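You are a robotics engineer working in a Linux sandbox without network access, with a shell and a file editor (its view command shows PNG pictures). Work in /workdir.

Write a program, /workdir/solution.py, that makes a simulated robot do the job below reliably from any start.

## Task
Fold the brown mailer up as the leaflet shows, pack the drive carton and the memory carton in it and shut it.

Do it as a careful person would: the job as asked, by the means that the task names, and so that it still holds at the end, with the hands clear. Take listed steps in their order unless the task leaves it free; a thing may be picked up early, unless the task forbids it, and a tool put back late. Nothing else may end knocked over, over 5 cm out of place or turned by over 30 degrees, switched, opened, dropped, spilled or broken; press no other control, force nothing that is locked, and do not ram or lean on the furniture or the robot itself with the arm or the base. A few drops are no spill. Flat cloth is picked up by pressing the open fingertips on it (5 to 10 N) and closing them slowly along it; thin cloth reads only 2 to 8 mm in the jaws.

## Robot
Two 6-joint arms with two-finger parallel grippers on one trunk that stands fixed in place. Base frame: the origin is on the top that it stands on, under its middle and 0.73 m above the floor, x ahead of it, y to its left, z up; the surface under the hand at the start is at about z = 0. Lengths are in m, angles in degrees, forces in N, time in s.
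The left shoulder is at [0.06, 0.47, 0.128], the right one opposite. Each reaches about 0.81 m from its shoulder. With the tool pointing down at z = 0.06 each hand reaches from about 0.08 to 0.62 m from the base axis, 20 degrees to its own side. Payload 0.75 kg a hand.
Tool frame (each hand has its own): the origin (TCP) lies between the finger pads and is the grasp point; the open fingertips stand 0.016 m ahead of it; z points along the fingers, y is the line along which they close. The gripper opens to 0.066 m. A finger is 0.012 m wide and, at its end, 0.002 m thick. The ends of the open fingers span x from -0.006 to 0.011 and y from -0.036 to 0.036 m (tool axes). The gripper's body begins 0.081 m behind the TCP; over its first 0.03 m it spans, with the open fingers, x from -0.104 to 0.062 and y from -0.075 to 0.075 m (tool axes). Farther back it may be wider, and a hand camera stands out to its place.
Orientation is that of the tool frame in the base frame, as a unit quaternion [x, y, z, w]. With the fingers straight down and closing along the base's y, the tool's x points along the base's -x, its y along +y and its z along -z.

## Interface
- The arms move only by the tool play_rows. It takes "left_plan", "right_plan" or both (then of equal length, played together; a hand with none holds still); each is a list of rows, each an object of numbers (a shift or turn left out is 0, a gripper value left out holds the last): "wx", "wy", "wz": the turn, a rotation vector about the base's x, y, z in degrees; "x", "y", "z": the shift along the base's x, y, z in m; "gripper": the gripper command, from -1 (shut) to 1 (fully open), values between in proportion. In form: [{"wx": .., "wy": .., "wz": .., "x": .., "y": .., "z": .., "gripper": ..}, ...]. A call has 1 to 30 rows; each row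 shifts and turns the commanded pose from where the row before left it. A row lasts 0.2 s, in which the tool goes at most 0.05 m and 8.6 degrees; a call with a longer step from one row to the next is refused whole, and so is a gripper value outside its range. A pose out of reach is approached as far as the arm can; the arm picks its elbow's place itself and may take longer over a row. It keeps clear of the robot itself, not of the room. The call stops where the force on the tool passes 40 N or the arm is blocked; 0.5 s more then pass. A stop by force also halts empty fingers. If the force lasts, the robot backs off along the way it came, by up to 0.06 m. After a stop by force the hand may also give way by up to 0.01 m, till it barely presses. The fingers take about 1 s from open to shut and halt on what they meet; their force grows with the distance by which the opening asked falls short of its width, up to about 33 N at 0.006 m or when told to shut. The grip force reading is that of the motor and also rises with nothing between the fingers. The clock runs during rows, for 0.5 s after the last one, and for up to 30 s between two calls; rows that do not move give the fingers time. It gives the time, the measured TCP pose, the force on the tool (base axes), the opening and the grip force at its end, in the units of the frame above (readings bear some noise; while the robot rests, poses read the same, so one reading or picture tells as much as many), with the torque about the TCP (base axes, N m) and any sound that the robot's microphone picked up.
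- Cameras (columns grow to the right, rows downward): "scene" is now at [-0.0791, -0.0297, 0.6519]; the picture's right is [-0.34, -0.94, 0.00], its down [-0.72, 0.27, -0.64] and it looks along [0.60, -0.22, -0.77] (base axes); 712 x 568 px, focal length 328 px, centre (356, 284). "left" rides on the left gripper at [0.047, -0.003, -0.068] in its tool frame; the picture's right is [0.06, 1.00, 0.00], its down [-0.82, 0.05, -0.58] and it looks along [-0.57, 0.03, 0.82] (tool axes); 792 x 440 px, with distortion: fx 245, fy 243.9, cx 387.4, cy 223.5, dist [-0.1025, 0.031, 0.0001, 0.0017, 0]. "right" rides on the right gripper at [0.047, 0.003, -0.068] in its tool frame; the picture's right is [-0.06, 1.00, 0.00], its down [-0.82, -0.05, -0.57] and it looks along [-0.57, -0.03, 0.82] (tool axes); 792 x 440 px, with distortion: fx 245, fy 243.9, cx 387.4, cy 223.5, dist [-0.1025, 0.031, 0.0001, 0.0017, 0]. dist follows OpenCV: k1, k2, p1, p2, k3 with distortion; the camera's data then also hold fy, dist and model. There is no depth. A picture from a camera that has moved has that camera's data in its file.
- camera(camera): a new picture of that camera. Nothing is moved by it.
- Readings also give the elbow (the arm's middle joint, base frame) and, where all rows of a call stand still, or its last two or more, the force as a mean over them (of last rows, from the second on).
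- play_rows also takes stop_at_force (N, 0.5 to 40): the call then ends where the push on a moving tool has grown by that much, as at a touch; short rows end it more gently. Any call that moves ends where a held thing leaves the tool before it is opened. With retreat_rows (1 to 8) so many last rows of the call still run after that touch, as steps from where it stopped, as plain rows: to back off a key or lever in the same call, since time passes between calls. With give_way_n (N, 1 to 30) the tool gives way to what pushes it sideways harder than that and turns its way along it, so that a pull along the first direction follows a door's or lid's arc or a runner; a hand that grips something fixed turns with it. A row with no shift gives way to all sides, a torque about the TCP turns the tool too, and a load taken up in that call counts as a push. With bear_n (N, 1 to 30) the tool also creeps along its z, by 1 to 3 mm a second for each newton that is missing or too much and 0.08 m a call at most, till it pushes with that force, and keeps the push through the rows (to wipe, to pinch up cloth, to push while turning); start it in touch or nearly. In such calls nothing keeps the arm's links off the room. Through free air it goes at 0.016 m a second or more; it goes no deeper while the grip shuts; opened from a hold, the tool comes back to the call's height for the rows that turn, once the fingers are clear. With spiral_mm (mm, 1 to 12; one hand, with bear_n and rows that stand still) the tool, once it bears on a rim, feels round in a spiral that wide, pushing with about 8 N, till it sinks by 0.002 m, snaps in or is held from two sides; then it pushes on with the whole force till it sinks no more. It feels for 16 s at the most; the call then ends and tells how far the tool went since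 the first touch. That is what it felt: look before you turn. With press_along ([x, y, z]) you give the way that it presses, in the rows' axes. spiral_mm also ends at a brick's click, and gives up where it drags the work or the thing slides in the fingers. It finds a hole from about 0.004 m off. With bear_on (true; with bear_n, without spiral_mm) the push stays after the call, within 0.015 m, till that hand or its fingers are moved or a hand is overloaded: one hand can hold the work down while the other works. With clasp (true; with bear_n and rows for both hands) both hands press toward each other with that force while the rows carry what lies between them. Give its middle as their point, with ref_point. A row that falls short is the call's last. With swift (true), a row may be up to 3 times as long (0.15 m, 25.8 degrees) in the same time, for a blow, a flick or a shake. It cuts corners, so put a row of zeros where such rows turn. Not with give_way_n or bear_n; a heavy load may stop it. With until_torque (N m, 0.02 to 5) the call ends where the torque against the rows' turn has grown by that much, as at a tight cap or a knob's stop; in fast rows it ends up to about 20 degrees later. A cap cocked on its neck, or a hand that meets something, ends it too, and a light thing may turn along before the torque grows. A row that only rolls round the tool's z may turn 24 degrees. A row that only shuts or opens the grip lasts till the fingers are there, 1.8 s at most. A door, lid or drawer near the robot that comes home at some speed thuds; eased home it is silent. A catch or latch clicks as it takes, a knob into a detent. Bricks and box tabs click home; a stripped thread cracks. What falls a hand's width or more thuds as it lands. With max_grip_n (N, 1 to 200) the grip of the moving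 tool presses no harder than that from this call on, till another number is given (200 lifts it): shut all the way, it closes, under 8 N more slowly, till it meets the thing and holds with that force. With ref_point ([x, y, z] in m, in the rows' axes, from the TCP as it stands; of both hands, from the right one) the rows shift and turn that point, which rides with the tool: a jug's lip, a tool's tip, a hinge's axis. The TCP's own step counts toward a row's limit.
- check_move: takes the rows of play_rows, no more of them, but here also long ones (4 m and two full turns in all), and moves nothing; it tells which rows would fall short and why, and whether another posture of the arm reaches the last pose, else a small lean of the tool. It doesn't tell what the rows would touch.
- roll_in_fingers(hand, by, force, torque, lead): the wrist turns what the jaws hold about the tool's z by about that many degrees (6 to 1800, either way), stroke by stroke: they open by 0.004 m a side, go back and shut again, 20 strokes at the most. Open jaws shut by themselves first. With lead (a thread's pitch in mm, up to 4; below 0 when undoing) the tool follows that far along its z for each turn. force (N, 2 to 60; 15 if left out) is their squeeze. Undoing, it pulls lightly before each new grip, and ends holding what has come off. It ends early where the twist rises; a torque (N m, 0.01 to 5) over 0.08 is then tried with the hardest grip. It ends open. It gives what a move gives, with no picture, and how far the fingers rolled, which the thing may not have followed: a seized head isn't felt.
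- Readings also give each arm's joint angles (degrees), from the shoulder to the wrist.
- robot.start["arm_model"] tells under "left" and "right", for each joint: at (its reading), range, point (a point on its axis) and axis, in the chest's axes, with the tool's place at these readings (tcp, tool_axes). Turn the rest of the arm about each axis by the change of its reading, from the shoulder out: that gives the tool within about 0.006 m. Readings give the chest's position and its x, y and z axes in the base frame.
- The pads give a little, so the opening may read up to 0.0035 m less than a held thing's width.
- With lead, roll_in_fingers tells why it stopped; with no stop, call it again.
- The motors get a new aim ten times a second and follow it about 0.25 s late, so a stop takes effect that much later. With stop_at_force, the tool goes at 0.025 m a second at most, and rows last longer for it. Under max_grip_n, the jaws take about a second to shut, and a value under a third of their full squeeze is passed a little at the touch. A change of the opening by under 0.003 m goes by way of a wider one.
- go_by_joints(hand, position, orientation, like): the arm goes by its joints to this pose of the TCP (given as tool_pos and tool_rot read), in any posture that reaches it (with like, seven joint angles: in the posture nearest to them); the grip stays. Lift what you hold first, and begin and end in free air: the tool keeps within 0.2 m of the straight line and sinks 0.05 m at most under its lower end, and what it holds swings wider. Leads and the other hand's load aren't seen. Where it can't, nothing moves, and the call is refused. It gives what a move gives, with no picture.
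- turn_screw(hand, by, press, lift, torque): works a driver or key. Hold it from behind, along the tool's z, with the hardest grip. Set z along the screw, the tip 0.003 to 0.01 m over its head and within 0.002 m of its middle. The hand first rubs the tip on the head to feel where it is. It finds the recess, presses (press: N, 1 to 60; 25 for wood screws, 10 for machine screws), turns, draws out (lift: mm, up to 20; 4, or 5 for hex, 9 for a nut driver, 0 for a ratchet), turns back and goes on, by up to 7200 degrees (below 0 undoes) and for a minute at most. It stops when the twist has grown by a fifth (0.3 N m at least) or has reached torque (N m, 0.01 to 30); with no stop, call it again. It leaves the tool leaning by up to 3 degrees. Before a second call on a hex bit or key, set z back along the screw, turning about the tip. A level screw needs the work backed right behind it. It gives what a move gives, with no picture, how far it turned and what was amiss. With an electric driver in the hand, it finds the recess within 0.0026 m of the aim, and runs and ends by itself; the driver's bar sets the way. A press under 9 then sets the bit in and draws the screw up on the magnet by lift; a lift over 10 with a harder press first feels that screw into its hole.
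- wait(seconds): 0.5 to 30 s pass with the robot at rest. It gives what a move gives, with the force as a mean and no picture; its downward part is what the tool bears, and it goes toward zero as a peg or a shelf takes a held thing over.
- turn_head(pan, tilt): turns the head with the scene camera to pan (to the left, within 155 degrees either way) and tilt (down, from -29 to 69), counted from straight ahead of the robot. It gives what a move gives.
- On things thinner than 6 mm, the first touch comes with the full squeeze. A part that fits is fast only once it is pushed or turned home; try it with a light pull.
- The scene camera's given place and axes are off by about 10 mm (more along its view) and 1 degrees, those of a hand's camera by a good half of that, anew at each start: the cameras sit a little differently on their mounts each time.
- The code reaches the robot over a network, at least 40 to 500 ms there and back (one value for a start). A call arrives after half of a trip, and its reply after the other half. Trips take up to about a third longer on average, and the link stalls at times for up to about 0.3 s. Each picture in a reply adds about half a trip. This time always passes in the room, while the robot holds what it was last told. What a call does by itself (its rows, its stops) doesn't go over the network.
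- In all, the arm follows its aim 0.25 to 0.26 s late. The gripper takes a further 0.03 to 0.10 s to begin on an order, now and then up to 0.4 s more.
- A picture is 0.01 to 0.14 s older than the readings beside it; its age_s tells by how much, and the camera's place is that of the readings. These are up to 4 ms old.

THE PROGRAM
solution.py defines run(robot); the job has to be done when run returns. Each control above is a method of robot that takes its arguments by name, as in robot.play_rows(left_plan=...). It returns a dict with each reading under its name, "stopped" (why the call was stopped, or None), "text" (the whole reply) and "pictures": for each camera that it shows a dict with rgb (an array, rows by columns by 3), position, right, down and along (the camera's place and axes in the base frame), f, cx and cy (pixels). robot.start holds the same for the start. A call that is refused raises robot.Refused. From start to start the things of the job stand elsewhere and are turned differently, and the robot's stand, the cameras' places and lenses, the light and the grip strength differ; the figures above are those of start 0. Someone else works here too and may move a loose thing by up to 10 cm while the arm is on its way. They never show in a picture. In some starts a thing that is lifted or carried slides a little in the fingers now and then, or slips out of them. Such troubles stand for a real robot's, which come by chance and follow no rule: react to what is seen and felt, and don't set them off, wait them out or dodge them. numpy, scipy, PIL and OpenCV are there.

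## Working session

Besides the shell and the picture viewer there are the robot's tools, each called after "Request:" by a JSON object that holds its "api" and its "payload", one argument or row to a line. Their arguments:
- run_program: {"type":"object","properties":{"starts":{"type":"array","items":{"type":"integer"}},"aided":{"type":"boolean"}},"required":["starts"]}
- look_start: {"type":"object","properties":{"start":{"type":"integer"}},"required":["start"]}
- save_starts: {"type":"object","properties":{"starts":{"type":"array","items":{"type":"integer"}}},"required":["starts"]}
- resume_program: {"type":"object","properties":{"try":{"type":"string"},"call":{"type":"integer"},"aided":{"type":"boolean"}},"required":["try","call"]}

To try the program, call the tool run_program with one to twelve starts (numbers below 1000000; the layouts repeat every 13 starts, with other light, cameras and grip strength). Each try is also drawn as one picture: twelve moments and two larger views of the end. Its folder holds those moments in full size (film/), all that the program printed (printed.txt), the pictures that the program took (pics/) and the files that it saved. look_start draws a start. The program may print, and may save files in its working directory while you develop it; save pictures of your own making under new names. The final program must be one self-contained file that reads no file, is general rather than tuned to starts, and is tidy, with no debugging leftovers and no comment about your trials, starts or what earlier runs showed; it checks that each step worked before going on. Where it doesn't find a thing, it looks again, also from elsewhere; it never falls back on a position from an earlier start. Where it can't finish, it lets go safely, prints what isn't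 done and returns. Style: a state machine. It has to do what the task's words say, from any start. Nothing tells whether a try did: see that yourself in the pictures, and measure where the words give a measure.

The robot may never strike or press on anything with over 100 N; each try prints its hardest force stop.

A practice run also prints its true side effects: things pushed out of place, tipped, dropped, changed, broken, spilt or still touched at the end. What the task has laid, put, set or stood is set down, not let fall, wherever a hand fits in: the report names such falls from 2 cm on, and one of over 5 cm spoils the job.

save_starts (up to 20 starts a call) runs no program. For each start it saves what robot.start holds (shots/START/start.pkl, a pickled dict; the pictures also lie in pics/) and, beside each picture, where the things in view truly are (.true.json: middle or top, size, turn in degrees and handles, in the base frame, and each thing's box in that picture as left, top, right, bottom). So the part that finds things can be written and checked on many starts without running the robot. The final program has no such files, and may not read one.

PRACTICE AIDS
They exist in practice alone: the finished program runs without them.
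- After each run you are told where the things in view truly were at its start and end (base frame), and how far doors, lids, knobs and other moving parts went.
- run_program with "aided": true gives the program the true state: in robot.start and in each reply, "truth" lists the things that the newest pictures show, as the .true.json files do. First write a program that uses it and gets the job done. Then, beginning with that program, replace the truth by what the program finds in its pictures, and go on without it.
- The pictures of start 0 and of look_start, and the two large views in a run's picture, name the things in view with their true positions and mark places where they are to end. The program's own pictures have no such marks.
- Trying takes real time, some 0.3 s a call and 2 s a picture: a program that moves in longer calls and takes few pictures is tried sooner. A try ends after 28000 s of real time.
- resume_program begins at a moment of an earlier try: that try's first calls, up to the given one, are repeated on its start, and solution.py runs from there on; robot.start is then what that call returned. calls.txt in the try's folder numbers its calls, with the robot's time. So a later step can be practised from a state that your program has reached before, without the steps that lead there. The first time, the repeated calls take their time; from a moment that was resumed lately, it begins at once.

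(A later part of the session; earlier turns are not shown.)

```bash
cd /workdir; ls; ls runs | tail -15; wc -l src/*.py
```

```text
__pycache__
dev
log.txt
pics
runs
shots
solution.py
src
start0
087_start3
087_start4
087_start6
087_start7
087_start9
088_start13
088_start14
088_start15
088_start17
088_start18
088_start20
088_start22
088_start24
088_start25
088_start29
   106 src/blank.py
   254 src/core.py
   110 src/dev.py
   732 src/job.py
   380 src/see.py
   185 src/stage.py
   155 src/stage_old.py
  1922 total
```

```bash
cd /workdir; cat src/core.py
```

```text
"""Folds a flat mailer into a box, packs two cartons in it and shuts it, with two arms."""
import re
from collections import Counter, namedtuple
from functools import lru_cache
from itertools import dropwhile

import cv2
import numpy as np
from scipy.fft import fft2, ifft2, next_fast_len
from scipy.ndimage import map_coordinates
from scipy.optimize import least_squares
from scipy.spatial.transform import Rotation

HANDS = ("left", "right")
X, Y, Z = np.eye(3)


class Failed(Exception):
    """A step did not do what it should."""


# ---------------------------------------------------------------- poses (4 x 4 matrices)

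def spin(vector):
    """Rotation matrix of a rotation vector in radians."""
    return cv2.Rodrigues(np.asarray(vector, float))[0]


def spin_of(matrix):
    return Rotation.from_matrix(matrix).as_rotvec()


def pose(position=(0, 0, 0), rotation=np.eye(3)):
    result = np.eye(4)
    result[:3, :3], result[:3, 3] = rotation, position
    return result


def turn(axis, degrees, point=(0, 0, 0)):
    """Turn about an axis through a point."""
    rotation = spin(np.radians(degrees) * np.asarray(axis, float))
    return pose(point - rotation @ point, rotation)


def apply(frame, points):
    return np.asarray(points, float) @ frame[:3, :3].T + frame[:3, 3]


def yaw_of(frame):
    return np.degrees(np.arctan2(frame[1, 0], frame[0, 0]))


def on_table(x, y, yaw):
    return pose((x, y, 0)) @ turn(Z, yaw)


def cos_sin(degrees):
    return np.cos(np.radians(degrees)), np.sin(np.radians(degrees))


def pointing(heading, dip, roll=0):
    """Hand turned to a heading and dipped below level; without roll its jaws close level."""
    level = np.array([[0, 0, 1], [0, 1, 0], [-1, 0, 0]])
    return (turn(Z, heading) @ turn(Y, dip) @ turn(X, roll))[:3, :3] @ level


def between(a, b, share, point):
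    """Pose on the way from a to b, along which the given tool point runs straight."""
    rotation = spin(share * spin_of(b[:3, :3] @ a[:3, :3].T)) @ a[:3, :3]
    return pose(apply(a, point) * (1 - share) + apply(b, point) * share - rotation @ point, rotation)


# ---------------------------------------------------------------- arms

TIP = np.array([0.003, 0, 0.016])
OPEN = 0.066


def jaws(opening):
    """The gripper command for an opening."""
    return float(np.clip(2 * opening / OPEN - 1, -1, 1))


class Arm:
    """Kinematics of one arm, with the errors of its readings and the lag of its soft joints."""
    JOINTS = [0, 1, 3, 4, 5, 6]
    FRICTION = np.radians([0.15, 0.8, 0.65, 0.25, 0.3, 0.15])

    def __init__(self, hand, start):
        model, self.hand = start["arm_model"][hand], hand
        chest = pose(start["chest position"], np.transpose(start["chest axes"]))
        axes = np.array(model["axis"], float)[self.JOINTS] @ chest[:3, :3].T
        self.axes = axes / np.linalg.norm(axes, axis=1)[:, None]
        self.points = apply(chest, np.array(model["point"])[self.JOINTS])
        self.zero = np.radians(model["at"])[self.JOINTS]
        self.range = np.radians(model["range"])[self.JOINTS]
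        self.rest = chest @ pose(model["tcp"], Rotation.from_matrix(np.transpose(model["tool_axes"])).as_matrix())
        self.offset = np.zeros(6)       # true joint angles less the read ones
        self.lag = np.zeros(6)          # read joint angles less the commanded ones, friction aside
        self.sense = np.zeros(6)        # the way each joint last turned
        self.read(start)
        self.command = self.reading
        self.aim = self.joints

    def chain(self, joints):
        """Tool pose and Jacobian."""
        frame, axes, points = np.eye(4), [], []
        for axis, point, angle in zip(self.axes, self.points, joints - self.zero):
            axes.append(frame[:3, :3] @ axis)
            points.append(apply(frame, point))
            frame = frame @ turn(axis, np.degrees(angle), point)
        frame = frame @ self.rest
        return frame, np.c_[np.cross(axes, frame[:3, 3] - points), axes].T

    def solve(self, goal, joints):
        """Joint angles near the given ones that bring the tool to the goal."""
        for _ in range(30):
            frame, jacobian = self.chain(joints)
            error = np.r_[goal[:3, 3] - frame[:3, 3], spin_of(goal[:3, :3] @ frame[:3, :3].T)]
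            if np.abs(error).max() < 2e-5:
                break
            step = np.linalg.solve(jacobian.T @ jacobian + 1e-5 * np.eye(6), jacobian.T @ error)
            joints = np.clip(joints + step / max(1, np.abs(step).max() / 0.4), *self.range.T)
        return joints

    def read(self, reply):
        hand = self.hand
        self.reading = pose(reply[hand + "_tool_pos"], Rotation.from_quat(reply[hand + "_tool_rot"]).as_matrix())
        self.read_joints = self.solve(self.reading, np.radians(reply[hand + "_joint angles"])[self.JOINTS])
        self.opening = reply[hand + "_opening"]
        self.force = np.array(reply[hand + "_wrist_force"])

    @property
    def joints(self):
        return self.read_joints + self.offset

    @property
    def tool(self):
        return self.chain(self.joints)[0]

    @property
    def goal(self):
        return self.chain(self.aim)[0]

    def swing_to(self, goal):
        """The most that one of the big joints has to turn, in degrees: their drag reads as a force on the tool."""
        return np.degrees(np.abs(self.solve(goal, self.aim) - self.aim)[:3].max())

    def learn_lag(self):
        """Take the present shortfall of a free hand as the lag to be made up for."""
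        commanded = self.solve(self.command, self.read_joints)
        self.lag = self.read_joints - commanded + self.FRICTION * self.sense
        self.aim = self.joints

    def row_to(self, goal, haste):
        """The next row of a plan: it leads the goal by the lag and the friction."""
        joints = self.solve(goal, self.aim)
        self.sense = np.clip(self.sense + np.clip((joints - self.aim) / np.radians(0.12), -haste, haste), -1, 1)
        self.aim = joints
        command = self.chain(joints - self.offset - self.lag + self.FRICTION * self.sense)[0]
        shift = command[:3, 3] - self.command[:3, 3]
        twist = np.degrees(spin_of(command[:3, :3] @ self.command[:3, :3].T))
        shift /= max(1, np.linalg.norm(shift) / 0.049)
        twist /= max(1, np.linalg.norm(twist) / 8.5)
        self.command = pose(self.command[:3, 3] + shift, spin(np.radians(twist)) @ self.command[:3, :3])
        return dict(zip(("x", "y", "z", "wx", "wy", "wz"), map(float, np.r_[shift, twist])))


class Rig:
    """Both arms, moved in true coordinates."""

    def __init__(self, robot):
        self.robot = robot
        self.arms = {hand: Arm(hand, robot.start) for hand in HANDS}
        self.clicks = 0
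        self.touching = set()

    def call(self, name, **arguments):
        reply = getattr(self.robot, name)(**arguments)
        if "left_tool_pos" in reply:
            self.clicks += " ".join(re.findall(r"heard:.*", reply["text"])).count("click")
            for arm in self.arms.values():
                arm.read(reply)
        return reply

    def plan(self, paths, speed, grip, hold):
        """Rows that lead the hands through their poses in step, and the pose that each row is bound for."""
        last = {hand: self.arms[hand].goal for hand in paths}
        plans, bound = {hand: [] for hand in {*paths, *grip}}, []
        opening = {hand: self.arms[hand].opening for hand in grip}
        for index in range(max(map(len, paths.values()), default=0)):
            goals = {hand: path[min(index, len(path) - 1)] for hand, path in paths.items()}
            shift = max(np.linalg.norm(apply(goals[hand], TIP) - apply(last[hand], TIP)) for hand in paths)
            twist = max(np.linalg.norm(spin_of(goals[hand][:3, :3] @ last[hand][:3, :3].T)) for hand in paths)
            swing = max(self.arms[hand].swing_to(goals[hand]) for hand in paths)
            count = int(max(shift / (0.2 * speed), np.degrees(twist) / min(6.5, 2 + 40 * speed), swing / (2 + 12 * speed))) + 1
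            for step in range(1, count + 1):
                bound.append(index)
                for hand in paths:
                    goal = between(last[hand], goals[hand], step / count, TIP)
                    plans[hand].append(self.arms[hand].row_to(goal, haste=40 * speed))
                    if isinstance(grip.get(hand), list):
                        opening[hand] += (grip[hand][min(index, len(grip[hand]) - 1)] - opening[hand]) / (count + 1 - step)
                        plans[hand][-1]["gripper"] = jaws(opening[hand])
            last = goals
        bound += [bound[-1] if bound else 0] * max(hold, not bound)
        for hand, plan in plans.items():
            plan += [{"x": 0.0} for _ in range(len(bound) - len(plan))]
            if hand in grip and not isinstance(grip[hand], list):
                plan[0]["gripper"] = jaws(grip[hand])
        return plans, bound

    def move(self, paths, speed=0.15, grip=None, free=True, hold=0, again=4, **options):
        """Leads the hands through their lists of poses. After a stop it goes on more slowly, a few times, and
        a hand that pressed too hard goes on a little higher; one that met something at its goal stays there."""
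        grip = grip or {}
        paths = {hand: list(path) if isinstance(path, list) else [path] for hand, path in paths.items()}
        for hand in paths:
            if free is True or hand in (free or ()):
                self.arms[hand].learn_lag()
        plans, bound = self.plan(paths, speed, grip, hold)
        for first in range(0, len(bound), 30):
            rows = {hand + "_plan": plan[first:first + 30] for hand, plan in plans.items()}
            stopped = self.call("play_rows", **rows, **options)["stopped"]
            if not stopped:
                continue
            waiting = {hand: [arm.goal] for hand, arm in self.arms.items() if hand not in paths}
            for arm in self.arms.values():
                arm.command, arm.aim = arm.reading, arm.joints
            row = re.search(r"row (\d+)", stopped)
            pressed = {hand for hand in HANDS if "force" in stopped and f"({hand} hand)" in stopped}
            again -= 2 if pressed else 1
            if again < 0 or not row:
                raise Failed("a hand does not get where it should: " + stopped.split(" (the readings")[0])
            index = bound[min(first + int(row[1]), len(bound)) - 1]
            paths = {**waiting, **{hand: path[min(index, len(path) - 1):] for hand, path in paths.items()}}
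            self.touching = {hand for hand in pressed if len(paths[hand]) == 1 and self.miss(hand, paths[hand][0]) < 0.016}
            for hand in pressed:
                paths[hand] = [self.arms[hand].goal] if hand in self.touching else [pose(0.003 * Z) @ goal for goal in paths[hand]]
            grip = {hand: value[min(index, len(value) - 1):] if isinstance(value, list) else value for hand, value in grip.items()}
            return self.move(paths, 0.7 * speed, grip, False, hold, again, **options)

    def miss(self, hand, goal):
        return np.linalg.norm(apply(goal, TIP) - apply(self.arms[hand].tool, TIP))

    def place(self, paths, tolerance=0.0015, **options):
        """Moves free hands, then corrects them until they stand where they should or touch something."""
        self.touching = set()
        self.move(paths, **options)
        goals = {hand: path[-1] if isinstance(path, list) else path for hand, path in paths.items()}
        for _ in range(3):
            goals = {hand: goal for hand, goal in goals.items() if hand not in self.touching and self.miss(hand, goal) > tolerance}
            if goals:
                self.move(goals)
```

```bash
cd /workdir; sed -n 1,420p src/job.py
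```

```text
# ---------------------------------------------------------------- the job
# Places are in mm here. They are written for the left side of the box and mirrored for the right.

HAND = {1: "left", -1: "right"}
MIRROR = np.diag([1.0, -1, 1, 1])
Carton = namedtuple("Carton", "hue length width height place")
CARTONS = {"drive carton": Carton(108, 104, 54, 18, 30), "memory carton": Carton(65, 88, 46, 17, -35)}
EAR = ("front ear", 1)                                          # the ear by which the blank is first gripped
DOWN = pointing(0, 90)
PLACE = {"x": 6, "y": 6, "yaw": 2}                              # how far a mailer on the table may be off
HELD = {"x": 7, "y": 6, "yaw": 3, "tilt": 3, "lift": 1.5, "roll": 1, "front": 3, "back": 4, "lid": 1.5}
TIPPED = {**HELD, "x": 18, "tilt": 9, "lift": 3, "front": 9, "back": 9}


def placed(position, rotation, point=TIP):
    """The pose of a hand that has a point of its own at the position."""
    return pose(np.asarray(position, float) / 1000 - rotation @ point, rotation)


def mirrored(frame, side):
    return frame if side > 0 else MIRROR @ frame @ MIRROR


def fingertip(which, opening=OPEN):
    return TIP + [0, which * (opening / 2 + 0.001), 0]


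def backed(tool, distance):
    return tool @ pose((0, 0, -distance / 1000))


def spot(panel, angles, point):
    """Where a point of the flat blank gets to when the creases are folded."""
    return apply(folded(panel, angles), np.asarray(point, float) / 1000) * 1000


def apart(a, b):
    """How far, at the most, the corners of two box frames lie from each other."""
    corners = np.array([(0.06, 0.1, 0), (-0.06, -0.1, 0), (0.06, -0.1, 0)])
    return np.linalg.norm(apply(a, corners) - apply(b, corners), axis=1).max() * 1000


def require(condition, problem):
    if not condition:
        raise Failed(problem)


class Job:
    """A state machine: each state is a method that checks its own work and names the next state."""

    def __init__(self, robot):
        self.rig = Rig(robot)
        self.arms = self.rig.arms
        self.eyes = Eyes(self.rig)
        self.shape = {"x": 280, "y": 40, "yaw": 0}      # what is known of the mailer
        self.side = -1                                  # the side that is being built
        self.holder = None                              # the hand that holds the mailer
        self.ground = 0                                 # the height at which the left fingertip feels the table
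        self.load = None                                # where the carton in the right hand was picked up
        self.clicks = Counter()                         # of the tabs, by side
        self.failures = Counter()
        self.failed = None
        self.to_do = ["front wall", "back wall", "right wall", "left wall", *CARTONS, "lid"]

    def run(self, state="survey"):
        while state != "done":
            state = self.step(state)
        print("Not done: " + ", ".join(self.to_do) if self.to_do else "The mailer is folded, packed and shut.")

    def step(self, state):
        try:
            return getattr(self, state)()
        except (Failed, self.rig.robot.Refused) as failure:
            print(f"{state}: {failure}")
            if state == "give_up":
                return "done"
            if state != "recover":
                self.failed = state
            self.failures[self.failed] += 1
            return "recover" if self.failures[self.failed] < 5 else "give_up"

    def done(self, part):
        if part in self.to_do:
            self.to_do.remove(part)

    # ------------------------------------------------------------ tools of the states

    @property
    def box(self):
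        return box_of(self.shape)

    def at(self, side, position, rotation, point=TIP):
        return self.box @ mirrored(placed(position, rotation, point), side)

    def over(self, side, position, heading, dip, point=TIP):
        """Like at, but heading and dip count from the table, however the box is tipped."""
        tipped = (turn(Z, -self.shape["yaw"]) @ self.box)[:3, :3]
        return self.at(side, position, mirrored(pose(rotation=tipped), side)[:3, :3].T @ pointing(heading, dip), point)

    @staticmethod
    def parked(side):
        return mirrored(placed((285, 285, 190), pointing(-40, 80)), side)

    def park(self, *sides):
        self.rig.move({HAND[side]: self.parked(side) for side in sides}, speed=0.2)

    def withdraw(self, side):
        """A hand lets go of the mailer, backs off and parks."""
        hand = HAND[side]
        arm = self.arms[hand]
        if 0.001 < arm.opening < 0.036:
            self.rig.move({}, grip={hand: 0.036}, hold=3, max_grip_n=200)
        away = backed(arm.tool, 70 * (arm.tool[2, 3] < 0.18))
        self.rig.move({hand: [away, pose(max(0.18 - away[2, 3], 0) * Z) @ away]}, speed=0.08, free=False)
        self.park(side)

    def doubts(self, shape):
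        """How badly a shape goes with the table under it and with the hand that holds it."""
        frames = frames_of(shape)
        heights = np.einsum("nj,nj->n", frames[PIECE_PANEL, 2, :3], PIECE_MIDDLE) + frames[PIECE_PANEL, 2, 3]
        misfits = [min(heights.min() - 0.0005, 0) / 0.003]
        if self.holder:
            grasp = self.grasp_of(shape)
            misfits += [*(apply(grasp, TIP) - apply(self.grasp, TIP)) / [0.005, 0.005, 0.004], *(grasp - self.grasp)[:3, 1] / 0.09]
        return np.array(misfits)

    def look(self, spread, expect=None, hands=(), scan=None):
        """Brings what is known of the mailer up to date; tells how far it lay from where it was thought to."""
        views = [self.eyes.view(name) for name in ("scene", *hands)]
        guess = {**self.shape, **(expect or {})}
        fits = [fit_shape(views, guess, spread, self.doubts)]
        if not self.holder and agreement(views, fits[0][0]) < 0.7:
            fits += [fit_shape(views, other, {**spread, **PLACE}, self.doubts) for other in hunt_shape(views[:1], guess, 120, 30)]
        shape = max(fits, key=lambda fit: fit[1])[0]
        for name, angles in (scan or {}).items():
            shape[name] = max(angles, key=lambda angle: evidence(views, {**shape, name: angle}, 2) - abs(angle - guess.get(name, 0)) / 10)
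        if scan:
            shape = fit_shape(views, shape, {**spread, **dict.fromkeys(scan, 3)}, self.doubts)[0]
        self.fit = agreement(views, shape)
        require(self.fit > 0.45, "the mailer is not seen")
        self.shape, self.views = shape, views
        self.feel_front()
        return apart(box_of(guess), self.box)

    def feel_front(self):
        """The jaws that hold the front wall tell its angle better than a picture."""
        if self.holder and self.held_panel == "front":
            x, _, z = self.arms[self.holder].tool[:3, 1] @ self.box[:3, :3]
            self.shape["front"] = np.degrees(np.arctan2(z, x) + np.pi / 2) % 180

    def approach(self, paths, spread=PLACE, **options):
        """Brings hands to their places by the mailer and makes sure that it still lies there."""
        self.rig.place(paths(), **{"tolerance": 0.003, **options})
        shifted = self.look(spread)
        require(shifted < 20, "the mailer has been moved")
        if shifted > 2:
            self.rig.place({hand: path[-1] if isinstance(path, list) else path for hand, path in paths().items()}, tolerance=0.003)

    def hold(self, side, panel):
        """Notes that a hand holds a panel."""
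        self.holder, self.held_panel, self.sink = HAND[side], panel, 0
        arm = self.arms[self.holder]
        if self.rig.miss(self.holder, arm.goal) > 0.007:
            self.rig.move({self.holder: arm.tool}, speed=0.05, free=False)
        self.feel_front()
        self.grasp = self.grasp_of(self.shape)

    def grasp_of(self, shape):
        """The holder's pose on the panel that it holds."""
        return np.linalg.inv(box_of(shape) @ folded(self.held_panel, shape)) @ self.arms[self.holder].tool

    def carry(self, speed=0.1, sink=None, **goal):
        """The holder leads the mailer into another posture, aiming so many mm (sink) into the table."""
        def panel(posture):
            return box_of(posture) @ folded(self.held_panel, posture)

        start = {name: self.shape.get(name, 0) for name in ("x", "y", "yaw", "tilt", "roll", "lift", "front")}
        start["lift"] -= max(self.sink, 0)
        self.sink = self.sink if sink is None else sink
        goal = {**start, "roll": 0, "lift": -self.sink, **goal}
        grasp = np.linalg.inv(panel(start)) @ self.arms[self.holder].goal
        path = [panel({name: start[name] + share * (goal[name] - start[name]) for name in start}) @ grasp
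                for share in np.linspace(0, 1, 5)[1:]]
        self.rig.move({self.holder: path}, speed, free=False, hold=2)
        self.shape.update(goal, lift=max(goal["lift"], 0))

    def lean(self, force=15):
        """The holder presses the tipped mailer down, so that the table keeps it from sliding."""
        for _ in range(4):
            lack = force - self.arms[self.holder].force[2]
            if lack > 2 and self.sink < 22:
                self.carry(0.03, sink=self.sink + min(lack, 7))

    def tip(self, **goal):
        """Brings the mailer, lying on its back wall, to a tilt and its front wall to an angle."""
        for _ in range(5):
            self.carry(0.05, **goal)
            self.lean()
            self.look(TIPPED, {"back": goal["tilt"]} if self.side < 0 else {})
            if all(abs(self.shape[name] - goal[name]) < 3 for name in goal):
                return
        raise Failed("the mailer does not lie on its back wall")

    # ------------------------------------------------------------ states

    def survey(self):
        """Finds the blank, and from its pictures the errors of the cameras and the joints."""
        self.rig.move({HAND[side]: self.parked(side) for side in HAND}, speed=0.2, grip=dict.fromkeys(HANDS, OPEN))
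        for pan, tilt in ((0, 60), (0, 50), (-20, 58), (20, 58)):
            self.rig.call("turn_head", pan=pan, tilt=tilt)
            scene = self.eyes.view("scene")
            blank = hunt_shape([scene], {"x": 280, "y": 40, "yaw": 0}, 180, 66)[0]
            scene.camera = self.eyes.register(scene, blank)
            if agreement([scene], blank) > 0.7:
                break
        else:
            raise Failed("the flat mailer is not found")
        views = [scene]
        for position, bearing in (((250, 150, 150), (-60, 55, -80)), ((320, 100, 100), (-10, 90, -70)),
                                  ((370, 230, 140), (-130, 55, -80)), ((360, 220, 140), (-90, 45, 30)),
                                  ((170, 90, 150), (-80, 55, 40)), ((245, 165, 110), (-30, 55, 100))):
            self.rig.move({HAND[side]: mirrored(placed(position, pointing(*bearing)), side) for side in HAND}, speed=0.2, hold=1)
            views += [self.eyes.view(hand) for hand in HANDS]
        self.park(1, -1)
        self.shape = self.eyes.calibrate(views, blank)
        require(np.median([agreement([view], self.shape) for view in views]) > 0.6, "the pictures of the blank disagree")
        return "align"

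    def align(self):
        """Slides the blank under two fingertips to where both arms work best."""
        goal = {"x": 255, "y": 65, "yaw": 15}

        def tip(side, shape, height):
            return box_of(shape) @ placed((0, side * 140, height), pointing(-side * 70 - 0.7 * shape["yaw"], 78))

        def pressing(side, shape):
            reach = np.linalg.norm((tip(side, shape, 0)[:3, 3] - self.arms[HAND[side]].points[0])[:2])
            return tip(side, shape, card[side] - 100 * reach ** 3)      # an arm is the softer the farther it reaches

        card = dict.fromkeys(HAND, 4.5)
        self.look(PLACE)
        for _ in range(7):
            off = {name: goal[name] - self.shape[name] for name in goal}
            if max(abs(off["x"]), abs(off["y"]), 2.5 * abs(off["yaw"])) < 12:
                return "grip_front" if self.shape.get("front", 0) > 25 else "raise_front" if self.shape.get(EAR, 0) > 17 else "lift_ear"
            self.approach(lambda: {HAND[side]: tip(side, self.shape, 25) for side in HAND}, grip=dict.fromkeys(HANDS, 0))
            way = [{name: self.shape[name] + share * (off[name] + np.clip(0.3 * off[name], -6, 6)) for name in goal}
                   for share in np.linspace(0, 1, 4)]
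            self.rig.move({HAND[side]: pressing(side, way[0]) for side in HAND}, speed=0.03)
            card = {side: apply(self.arms[hand].tool, TIP)[2] * 1000 for side, hand in HAND.items()}
            self.rig.move({HAND[side]: [pressing(side, shape) for shape in way[1:]] + [tip(side, way[-1], 25)] for side in HAND},
                          speed=0.05, free=False)
            self.look({"x": 12, "y": 12, "yaw": 4}, goal)
        raise Failed("the blank does not slide")

    def lift_ear(self):
        """The right hand pins the blank; a left fingertip bears on the edge of the front ear and raises it."""
        lower, pin, rod = fingertip(1), pointing(90, 55, 90), pointing(-149, 66, -90)
        edge, outward = np.array([112.0, 137, 0]), np.array([*cos_sin(31), 0])
        self.rig.move({"right": self.at(1, (-40, -60, 60), pin), "left": self.at(1, (90, 170, 80), pointing(-120, 75, -45))},
                      grip={"left": OPEN, "right": 0})
        self.rig.move({"right": self.at(1, (-35, 40, 30), pin), "left": self.at(1, edge + 12 * outward + 50 * Z, rod, lower)})
        for _ in range(5):
            self.approach(lambda: {"right": self.at(1, (-33, 50, 20), pin), "left": self.at(1, edge + 10 * outward + 12 * Z, rod, lower)})
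            radial = (apply(self.box, edge / 1000) - self.arms["left"].points[0]) * [1, 1, 0] @ self.box[:3, :3]
            radial /= np.linalg.norm(radial)
            push = -24 * (outward - 0.6 * (outward @ radial) * radial)
            self.rig.move({"right": self.at(1, (-33, 45, -15), pin), "left": self.at(1, edge + 10 * outward - 8 * Z, rod, lower)}, speed=0.04)
            self.ground = apply(self.arms["left"].tool, lower)[2] * 1000
            self.rig.move({"left": self.at(1, edge + push + (self.ground - 5.5) * Z, rod, lower)}, speed=0.04, free=False)
            self.rig.move({"left": [self.at(1, spot(EAR, {EAR: angle, "front": angle / 4}, edge) + share * push, rod, lower)
                                    for angle, share in ((0, 0.6), (15, 0.6), (30, 0.7), (46, 0.9))]}, speed=0.03, free=False)
            self.rig.move({"left": self.at(1, edge + 20 * outward + 35 * Z, rod, lower), "right": self.at(1, (-33, 45, 20), pin)},
                          speed=0.06, free=False)
            self.look({**PLACE, "front": 1}, {EAR: 28}, hands=["left"], scan={EAR: range(0, 50, 3)})
            if self.shape[EAR] > 17:
                return "raise_front"
        raise Failed("the front ear does not come off the table")

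    def raise_front(self):
        """The left hand slips a finger under the raised ear, grips it and creases the front wall by it."""
        lower, pin = fingertip(1), pointing(90, 55, 90)
        grasp = placed((88, 105, HALF), pointing(-120, 0, -90))
        scoop = (folded(EAR, {EAR: 58}) @ grasp)[:3, :3]

        def by_ear(front):
            return self.box @ folded(EAR, {EAR: min(80, 58 + 0.4 * front), "front": front}) @ grasp

        self.approach(lambda: {"left": self.at(1, (112, 165, 30), scoop, lower), "right": self.at(1, (0, -15, 30), pin)},
                      grip={"left": OPEN, "right": 0}, tolerance=0.006)
        self.rig.place({"left": self.at(1, (105, 160, self.ground + 6), scoop, lower), "right": self.at(1, (0, -15, 20), pin)}, tolerance=0.003)
        self.rig.move({"right": self.at(1, (0, -20, -15), pin)}, speed=0.05)
        self.rig.move({"left": [self.at(1, (x, y, self.ground + z), scoop, lower) for x, y, z in ((98, 135, 5), (87, 102, 8))]}, speed=0.05)
        self.rig.move({"left": by_ear(0)}, speed=0.025, grip={"left": 0}, free=False, hold=4)
        require(self.arms["left"].opening > 0.001, "the front ear is not gripped")
        self.rig.move({"left": [by_ear(front) for front in (15, 30, 45, 60, 72, 85)]}, speed=0.06, free=False, hold=3)
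        self.rig.move({"left": by_ear(55)}, speed=0.06, free=False)
        self.rig.move({}, grip={"left": 0.03}, hold=3)
        self.rig.move({"left": backed(by_ear(55), 70)}, speed=0.08, free=False)
        self.rig.move({"right": self.at(1, (0, -25, 40), pin)}, speed=0.06, free=False)
        self.rig.move({"right": self.at(1, (-40, -190, 130), pointing(40, 70)), "left": self.at(1, (80, 130, 120), pointing(-90, 85))})
        self.look({**PLACE, "front": 6, EAR: 6}, {"front": 44, EAR: 46}, scan={"front": range(0, 70, 4)})
        require(self.shape["front"] > 25, "the front wall does not stay up")
        self.done("front wall")
        return "grip_front"

    def grip_front(self):
        """The left hand takes the front wall upright between its jaws; it holds the mailer by it from now on."""
        hand = pointing(-90, 63)
        astride = lambda: self.at(1, (86, 45, 18), hand)
        self.approach(lambda: {"left": [backed(astride(), 85), backed(astride(), 50)]}, grip={"left": OPEN})
        self.rig.move({"left": astride()}, speed=0.06)
        self.rig.move({"left": self.at(1, (57, 45, 16), hand)}, speed=0.025, grip={"left": 0.012}, free=False, hold=2)
        self.rig.move({}, grip={"left": 0}, hold=3)
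        require(0.001 < self.arms["left"].opening < 0.004, "the front wall is not gripped")
        self.look({**PLACE, "front": 1}, {"front": 90})
        self.hold(1, "front")
        return "raise_back"

    def raise_back(self):
        """The right hand pins the back wall while the left tips the floor up and over against it."""
        pin = pointing(-30, 50, -30)
        self.carry(x=360, y=60, yaw=4)
        self.look(HELD)
        flat = dict(self.shape)
        self.rig.place({"right": [self.at(-1, (-114, 130, 90), pin), self.at(-1, (-114, 80, 20), pin)]}, grip={"right": 0}, tolerance=0.003)
        self.rig.move({"right": self.at(-1, (-112, 82, -12), pin)}, speed=0.04)
        self.carry(tilt=50, front=50)
        self.carry(tilt=95, front=30, sink=8)
        self.lean()
        self.rig.move({"right": [box_of(flat) @ mirrored(placed(position, pin), -1)
                                 for position in ((-118, 84, 10), (-170, 140, 20), (-150, 230, 90))]}, speed=0.08, free=False)
        self.carry(tilt=120)
        self.carry(tilt=60, front=50, sink=0, x=375)
        self.carry(tilt=0, front=90)
        self.carry(x=299, yaw=0)
        self.look({**HELD, "back": 3}, {"back": 53}, scan={"back": range(0, 80, 2)})
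        require(self.shape["back"] > 34, "the back wall does not stay up")
        self.done("back wall")
        return "fold_ears"

    def fold_ears(self):
        """The free hand pushes the two ears of its side far round, so that they stay about square."""
        side = self.side
        ears = [("back ear", side), ("front ear", side)][::side]
        for _ in range(3):
            for ear in dropwhile(lambda ear: self.shape.get(ear, 0) > 66, ears):
                self.push_ear(ear[0])
            self.rig.move({HAND[side]: self.at(side, (0, 205, 75), pointing(-90, 80))}, grip={HAND[side]: OPEN}, hold=2)
            self.look(HELD, dict.fromkeys(ears, 78), hands=[HAND[side]])
            for ear in ears:
                self.shape[ear] = max(range(0, 140, 4), key=lambda angle: brown_cover(self.views[1], {**self.shape, ear: angle}, ear))
            if min(self.shape[ear] for ear in ears) > 66:
                self.rig.move({HAND[side]: self.at(side, (40, 250, 120), pointing(-90, 70))}, grip={HAND[side]: 0})
                return "lay_back"
        raise Failed(f"the ears on the {HAND[side]} do not stay folded")

    def push_ear(self, name):
        side, hand = self.side, HAND[self.side]
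        wall, way = ("front", 1) if name == "front ear" else ("back", -1)

        def tip(angle):
            return spot((name, 1), {wall: self.shape[wall], (name, 1): angle}, (way * 96, 133, -3))

        def finger(angle):
            swing = 25 * np.clip(angle / 90, 0, 1) * (self.shape["back"] > 70)
            return pointing(-90, 45, -90) if way > 0 else pointing(-100 - swing, 42, -90)

        behind = tip(-25) + 14 * min(way, 0) * X
        self.rig.place({hand: [self.at(side, behind + (0, 45, 20), finger(0)), self.at(side, behind + 3 * Z, finger(0))]},
                       tolerance=0.004, grip={hand: 0})
        self.rig.place({hand: [self.at(side, tip(angle), finger(angle)) for angle in (0, 30, 60, 90, 120, 155)]}, speed=0.08, tolerance=0.004)
        self.rig.move({hand: [self.at(side, tip(100), finger(100)), self.at(side, (way * 25, 170, 50), finger(0))]}, speed=0.1, free=False)

    def lay_back(self):
        """Tips the mailer onto its back wall, short of square: the ears then stand clear of the side wall's crease."""
        if self.side < 0:
            self.carry(tilt=45, front=70, sink=-8, x=390, y=60, yaw=3)
            self.carry(tilt=88, front=78, sink=-10, x=410)
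            self.carry(0.05, sink=6)
            self.look(TIPPED, {"back": 88})
            require(self.shape["tilt"] > 70, "the mailer does not tip onto its back wall")
            self.lean()
            self.tip(tilt=80, front=79)
        else:
            self.carry(tilt=86, sink=4, x=399)
            self.look(HELD)
        return "raise_side"

    def raise_side(self):
        """A fingertip sweeps the side wall up against the ears."""
        side = self.side
        hand = HAND[side]

        def behind(angle, reach):
            cos, sin = cos_sin(angle)
            return 37, 98 + reach * cos + 6 * sin, HALF + reach * sin - 6 * cos

        self.rig.place({hand: [self.over(side, (100, 220, 40), -100, 60), self.over(side, (100, 260, -30), -115, 60),
                               self.over(side, (35, 200, -25), -115, 60)]}, grip={hand: 0}, tolerance=0.004)
        self.rig.move({hand: [self.over(side, behind(angle, reach), heading, dip) for angle, reach, heading, dip in (
            (0, 100, -115, 60), (20, 100, -115, 60), (40, 100, -115, 60), (60, 95, -105, 50), (88, 85, -105, 50))]}, speed=0.06, free=False)
        self.rig.move({hand: self.over(side, (35, 175, 70), -100, 55)})
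        self.look({**HELD, ("outer", side): 6}, {("outer", side): 52, ("front ear", side): 87, ("back ear", side): 87},
                  scan={("outer", side): range(0, 90, 4)})
        require(self.shape["outer", side] > 30, f"the {hand} side wall does not stay up")
        return "roll_inner"

    def span(self, outer, inner, x=-5, dip=22):
        """The pose and opening that put the working hand's fingertips at two (y, z) places in the box."""
        gap = np.subtract(outer, inner)
        opening = (np.hypot(*gap) - 2) / 1000
        return self.over(self.side, (x, *inner), np.degrees(np.arctan2(gap[1], gap[0])), dip, fingertip(-1, opening)), opening

    def stroke(self, spans, exact=False, **options):
        hand = HAND[self.side]
        poses, openings = map(list, zip(*spans))
        if exact:
```

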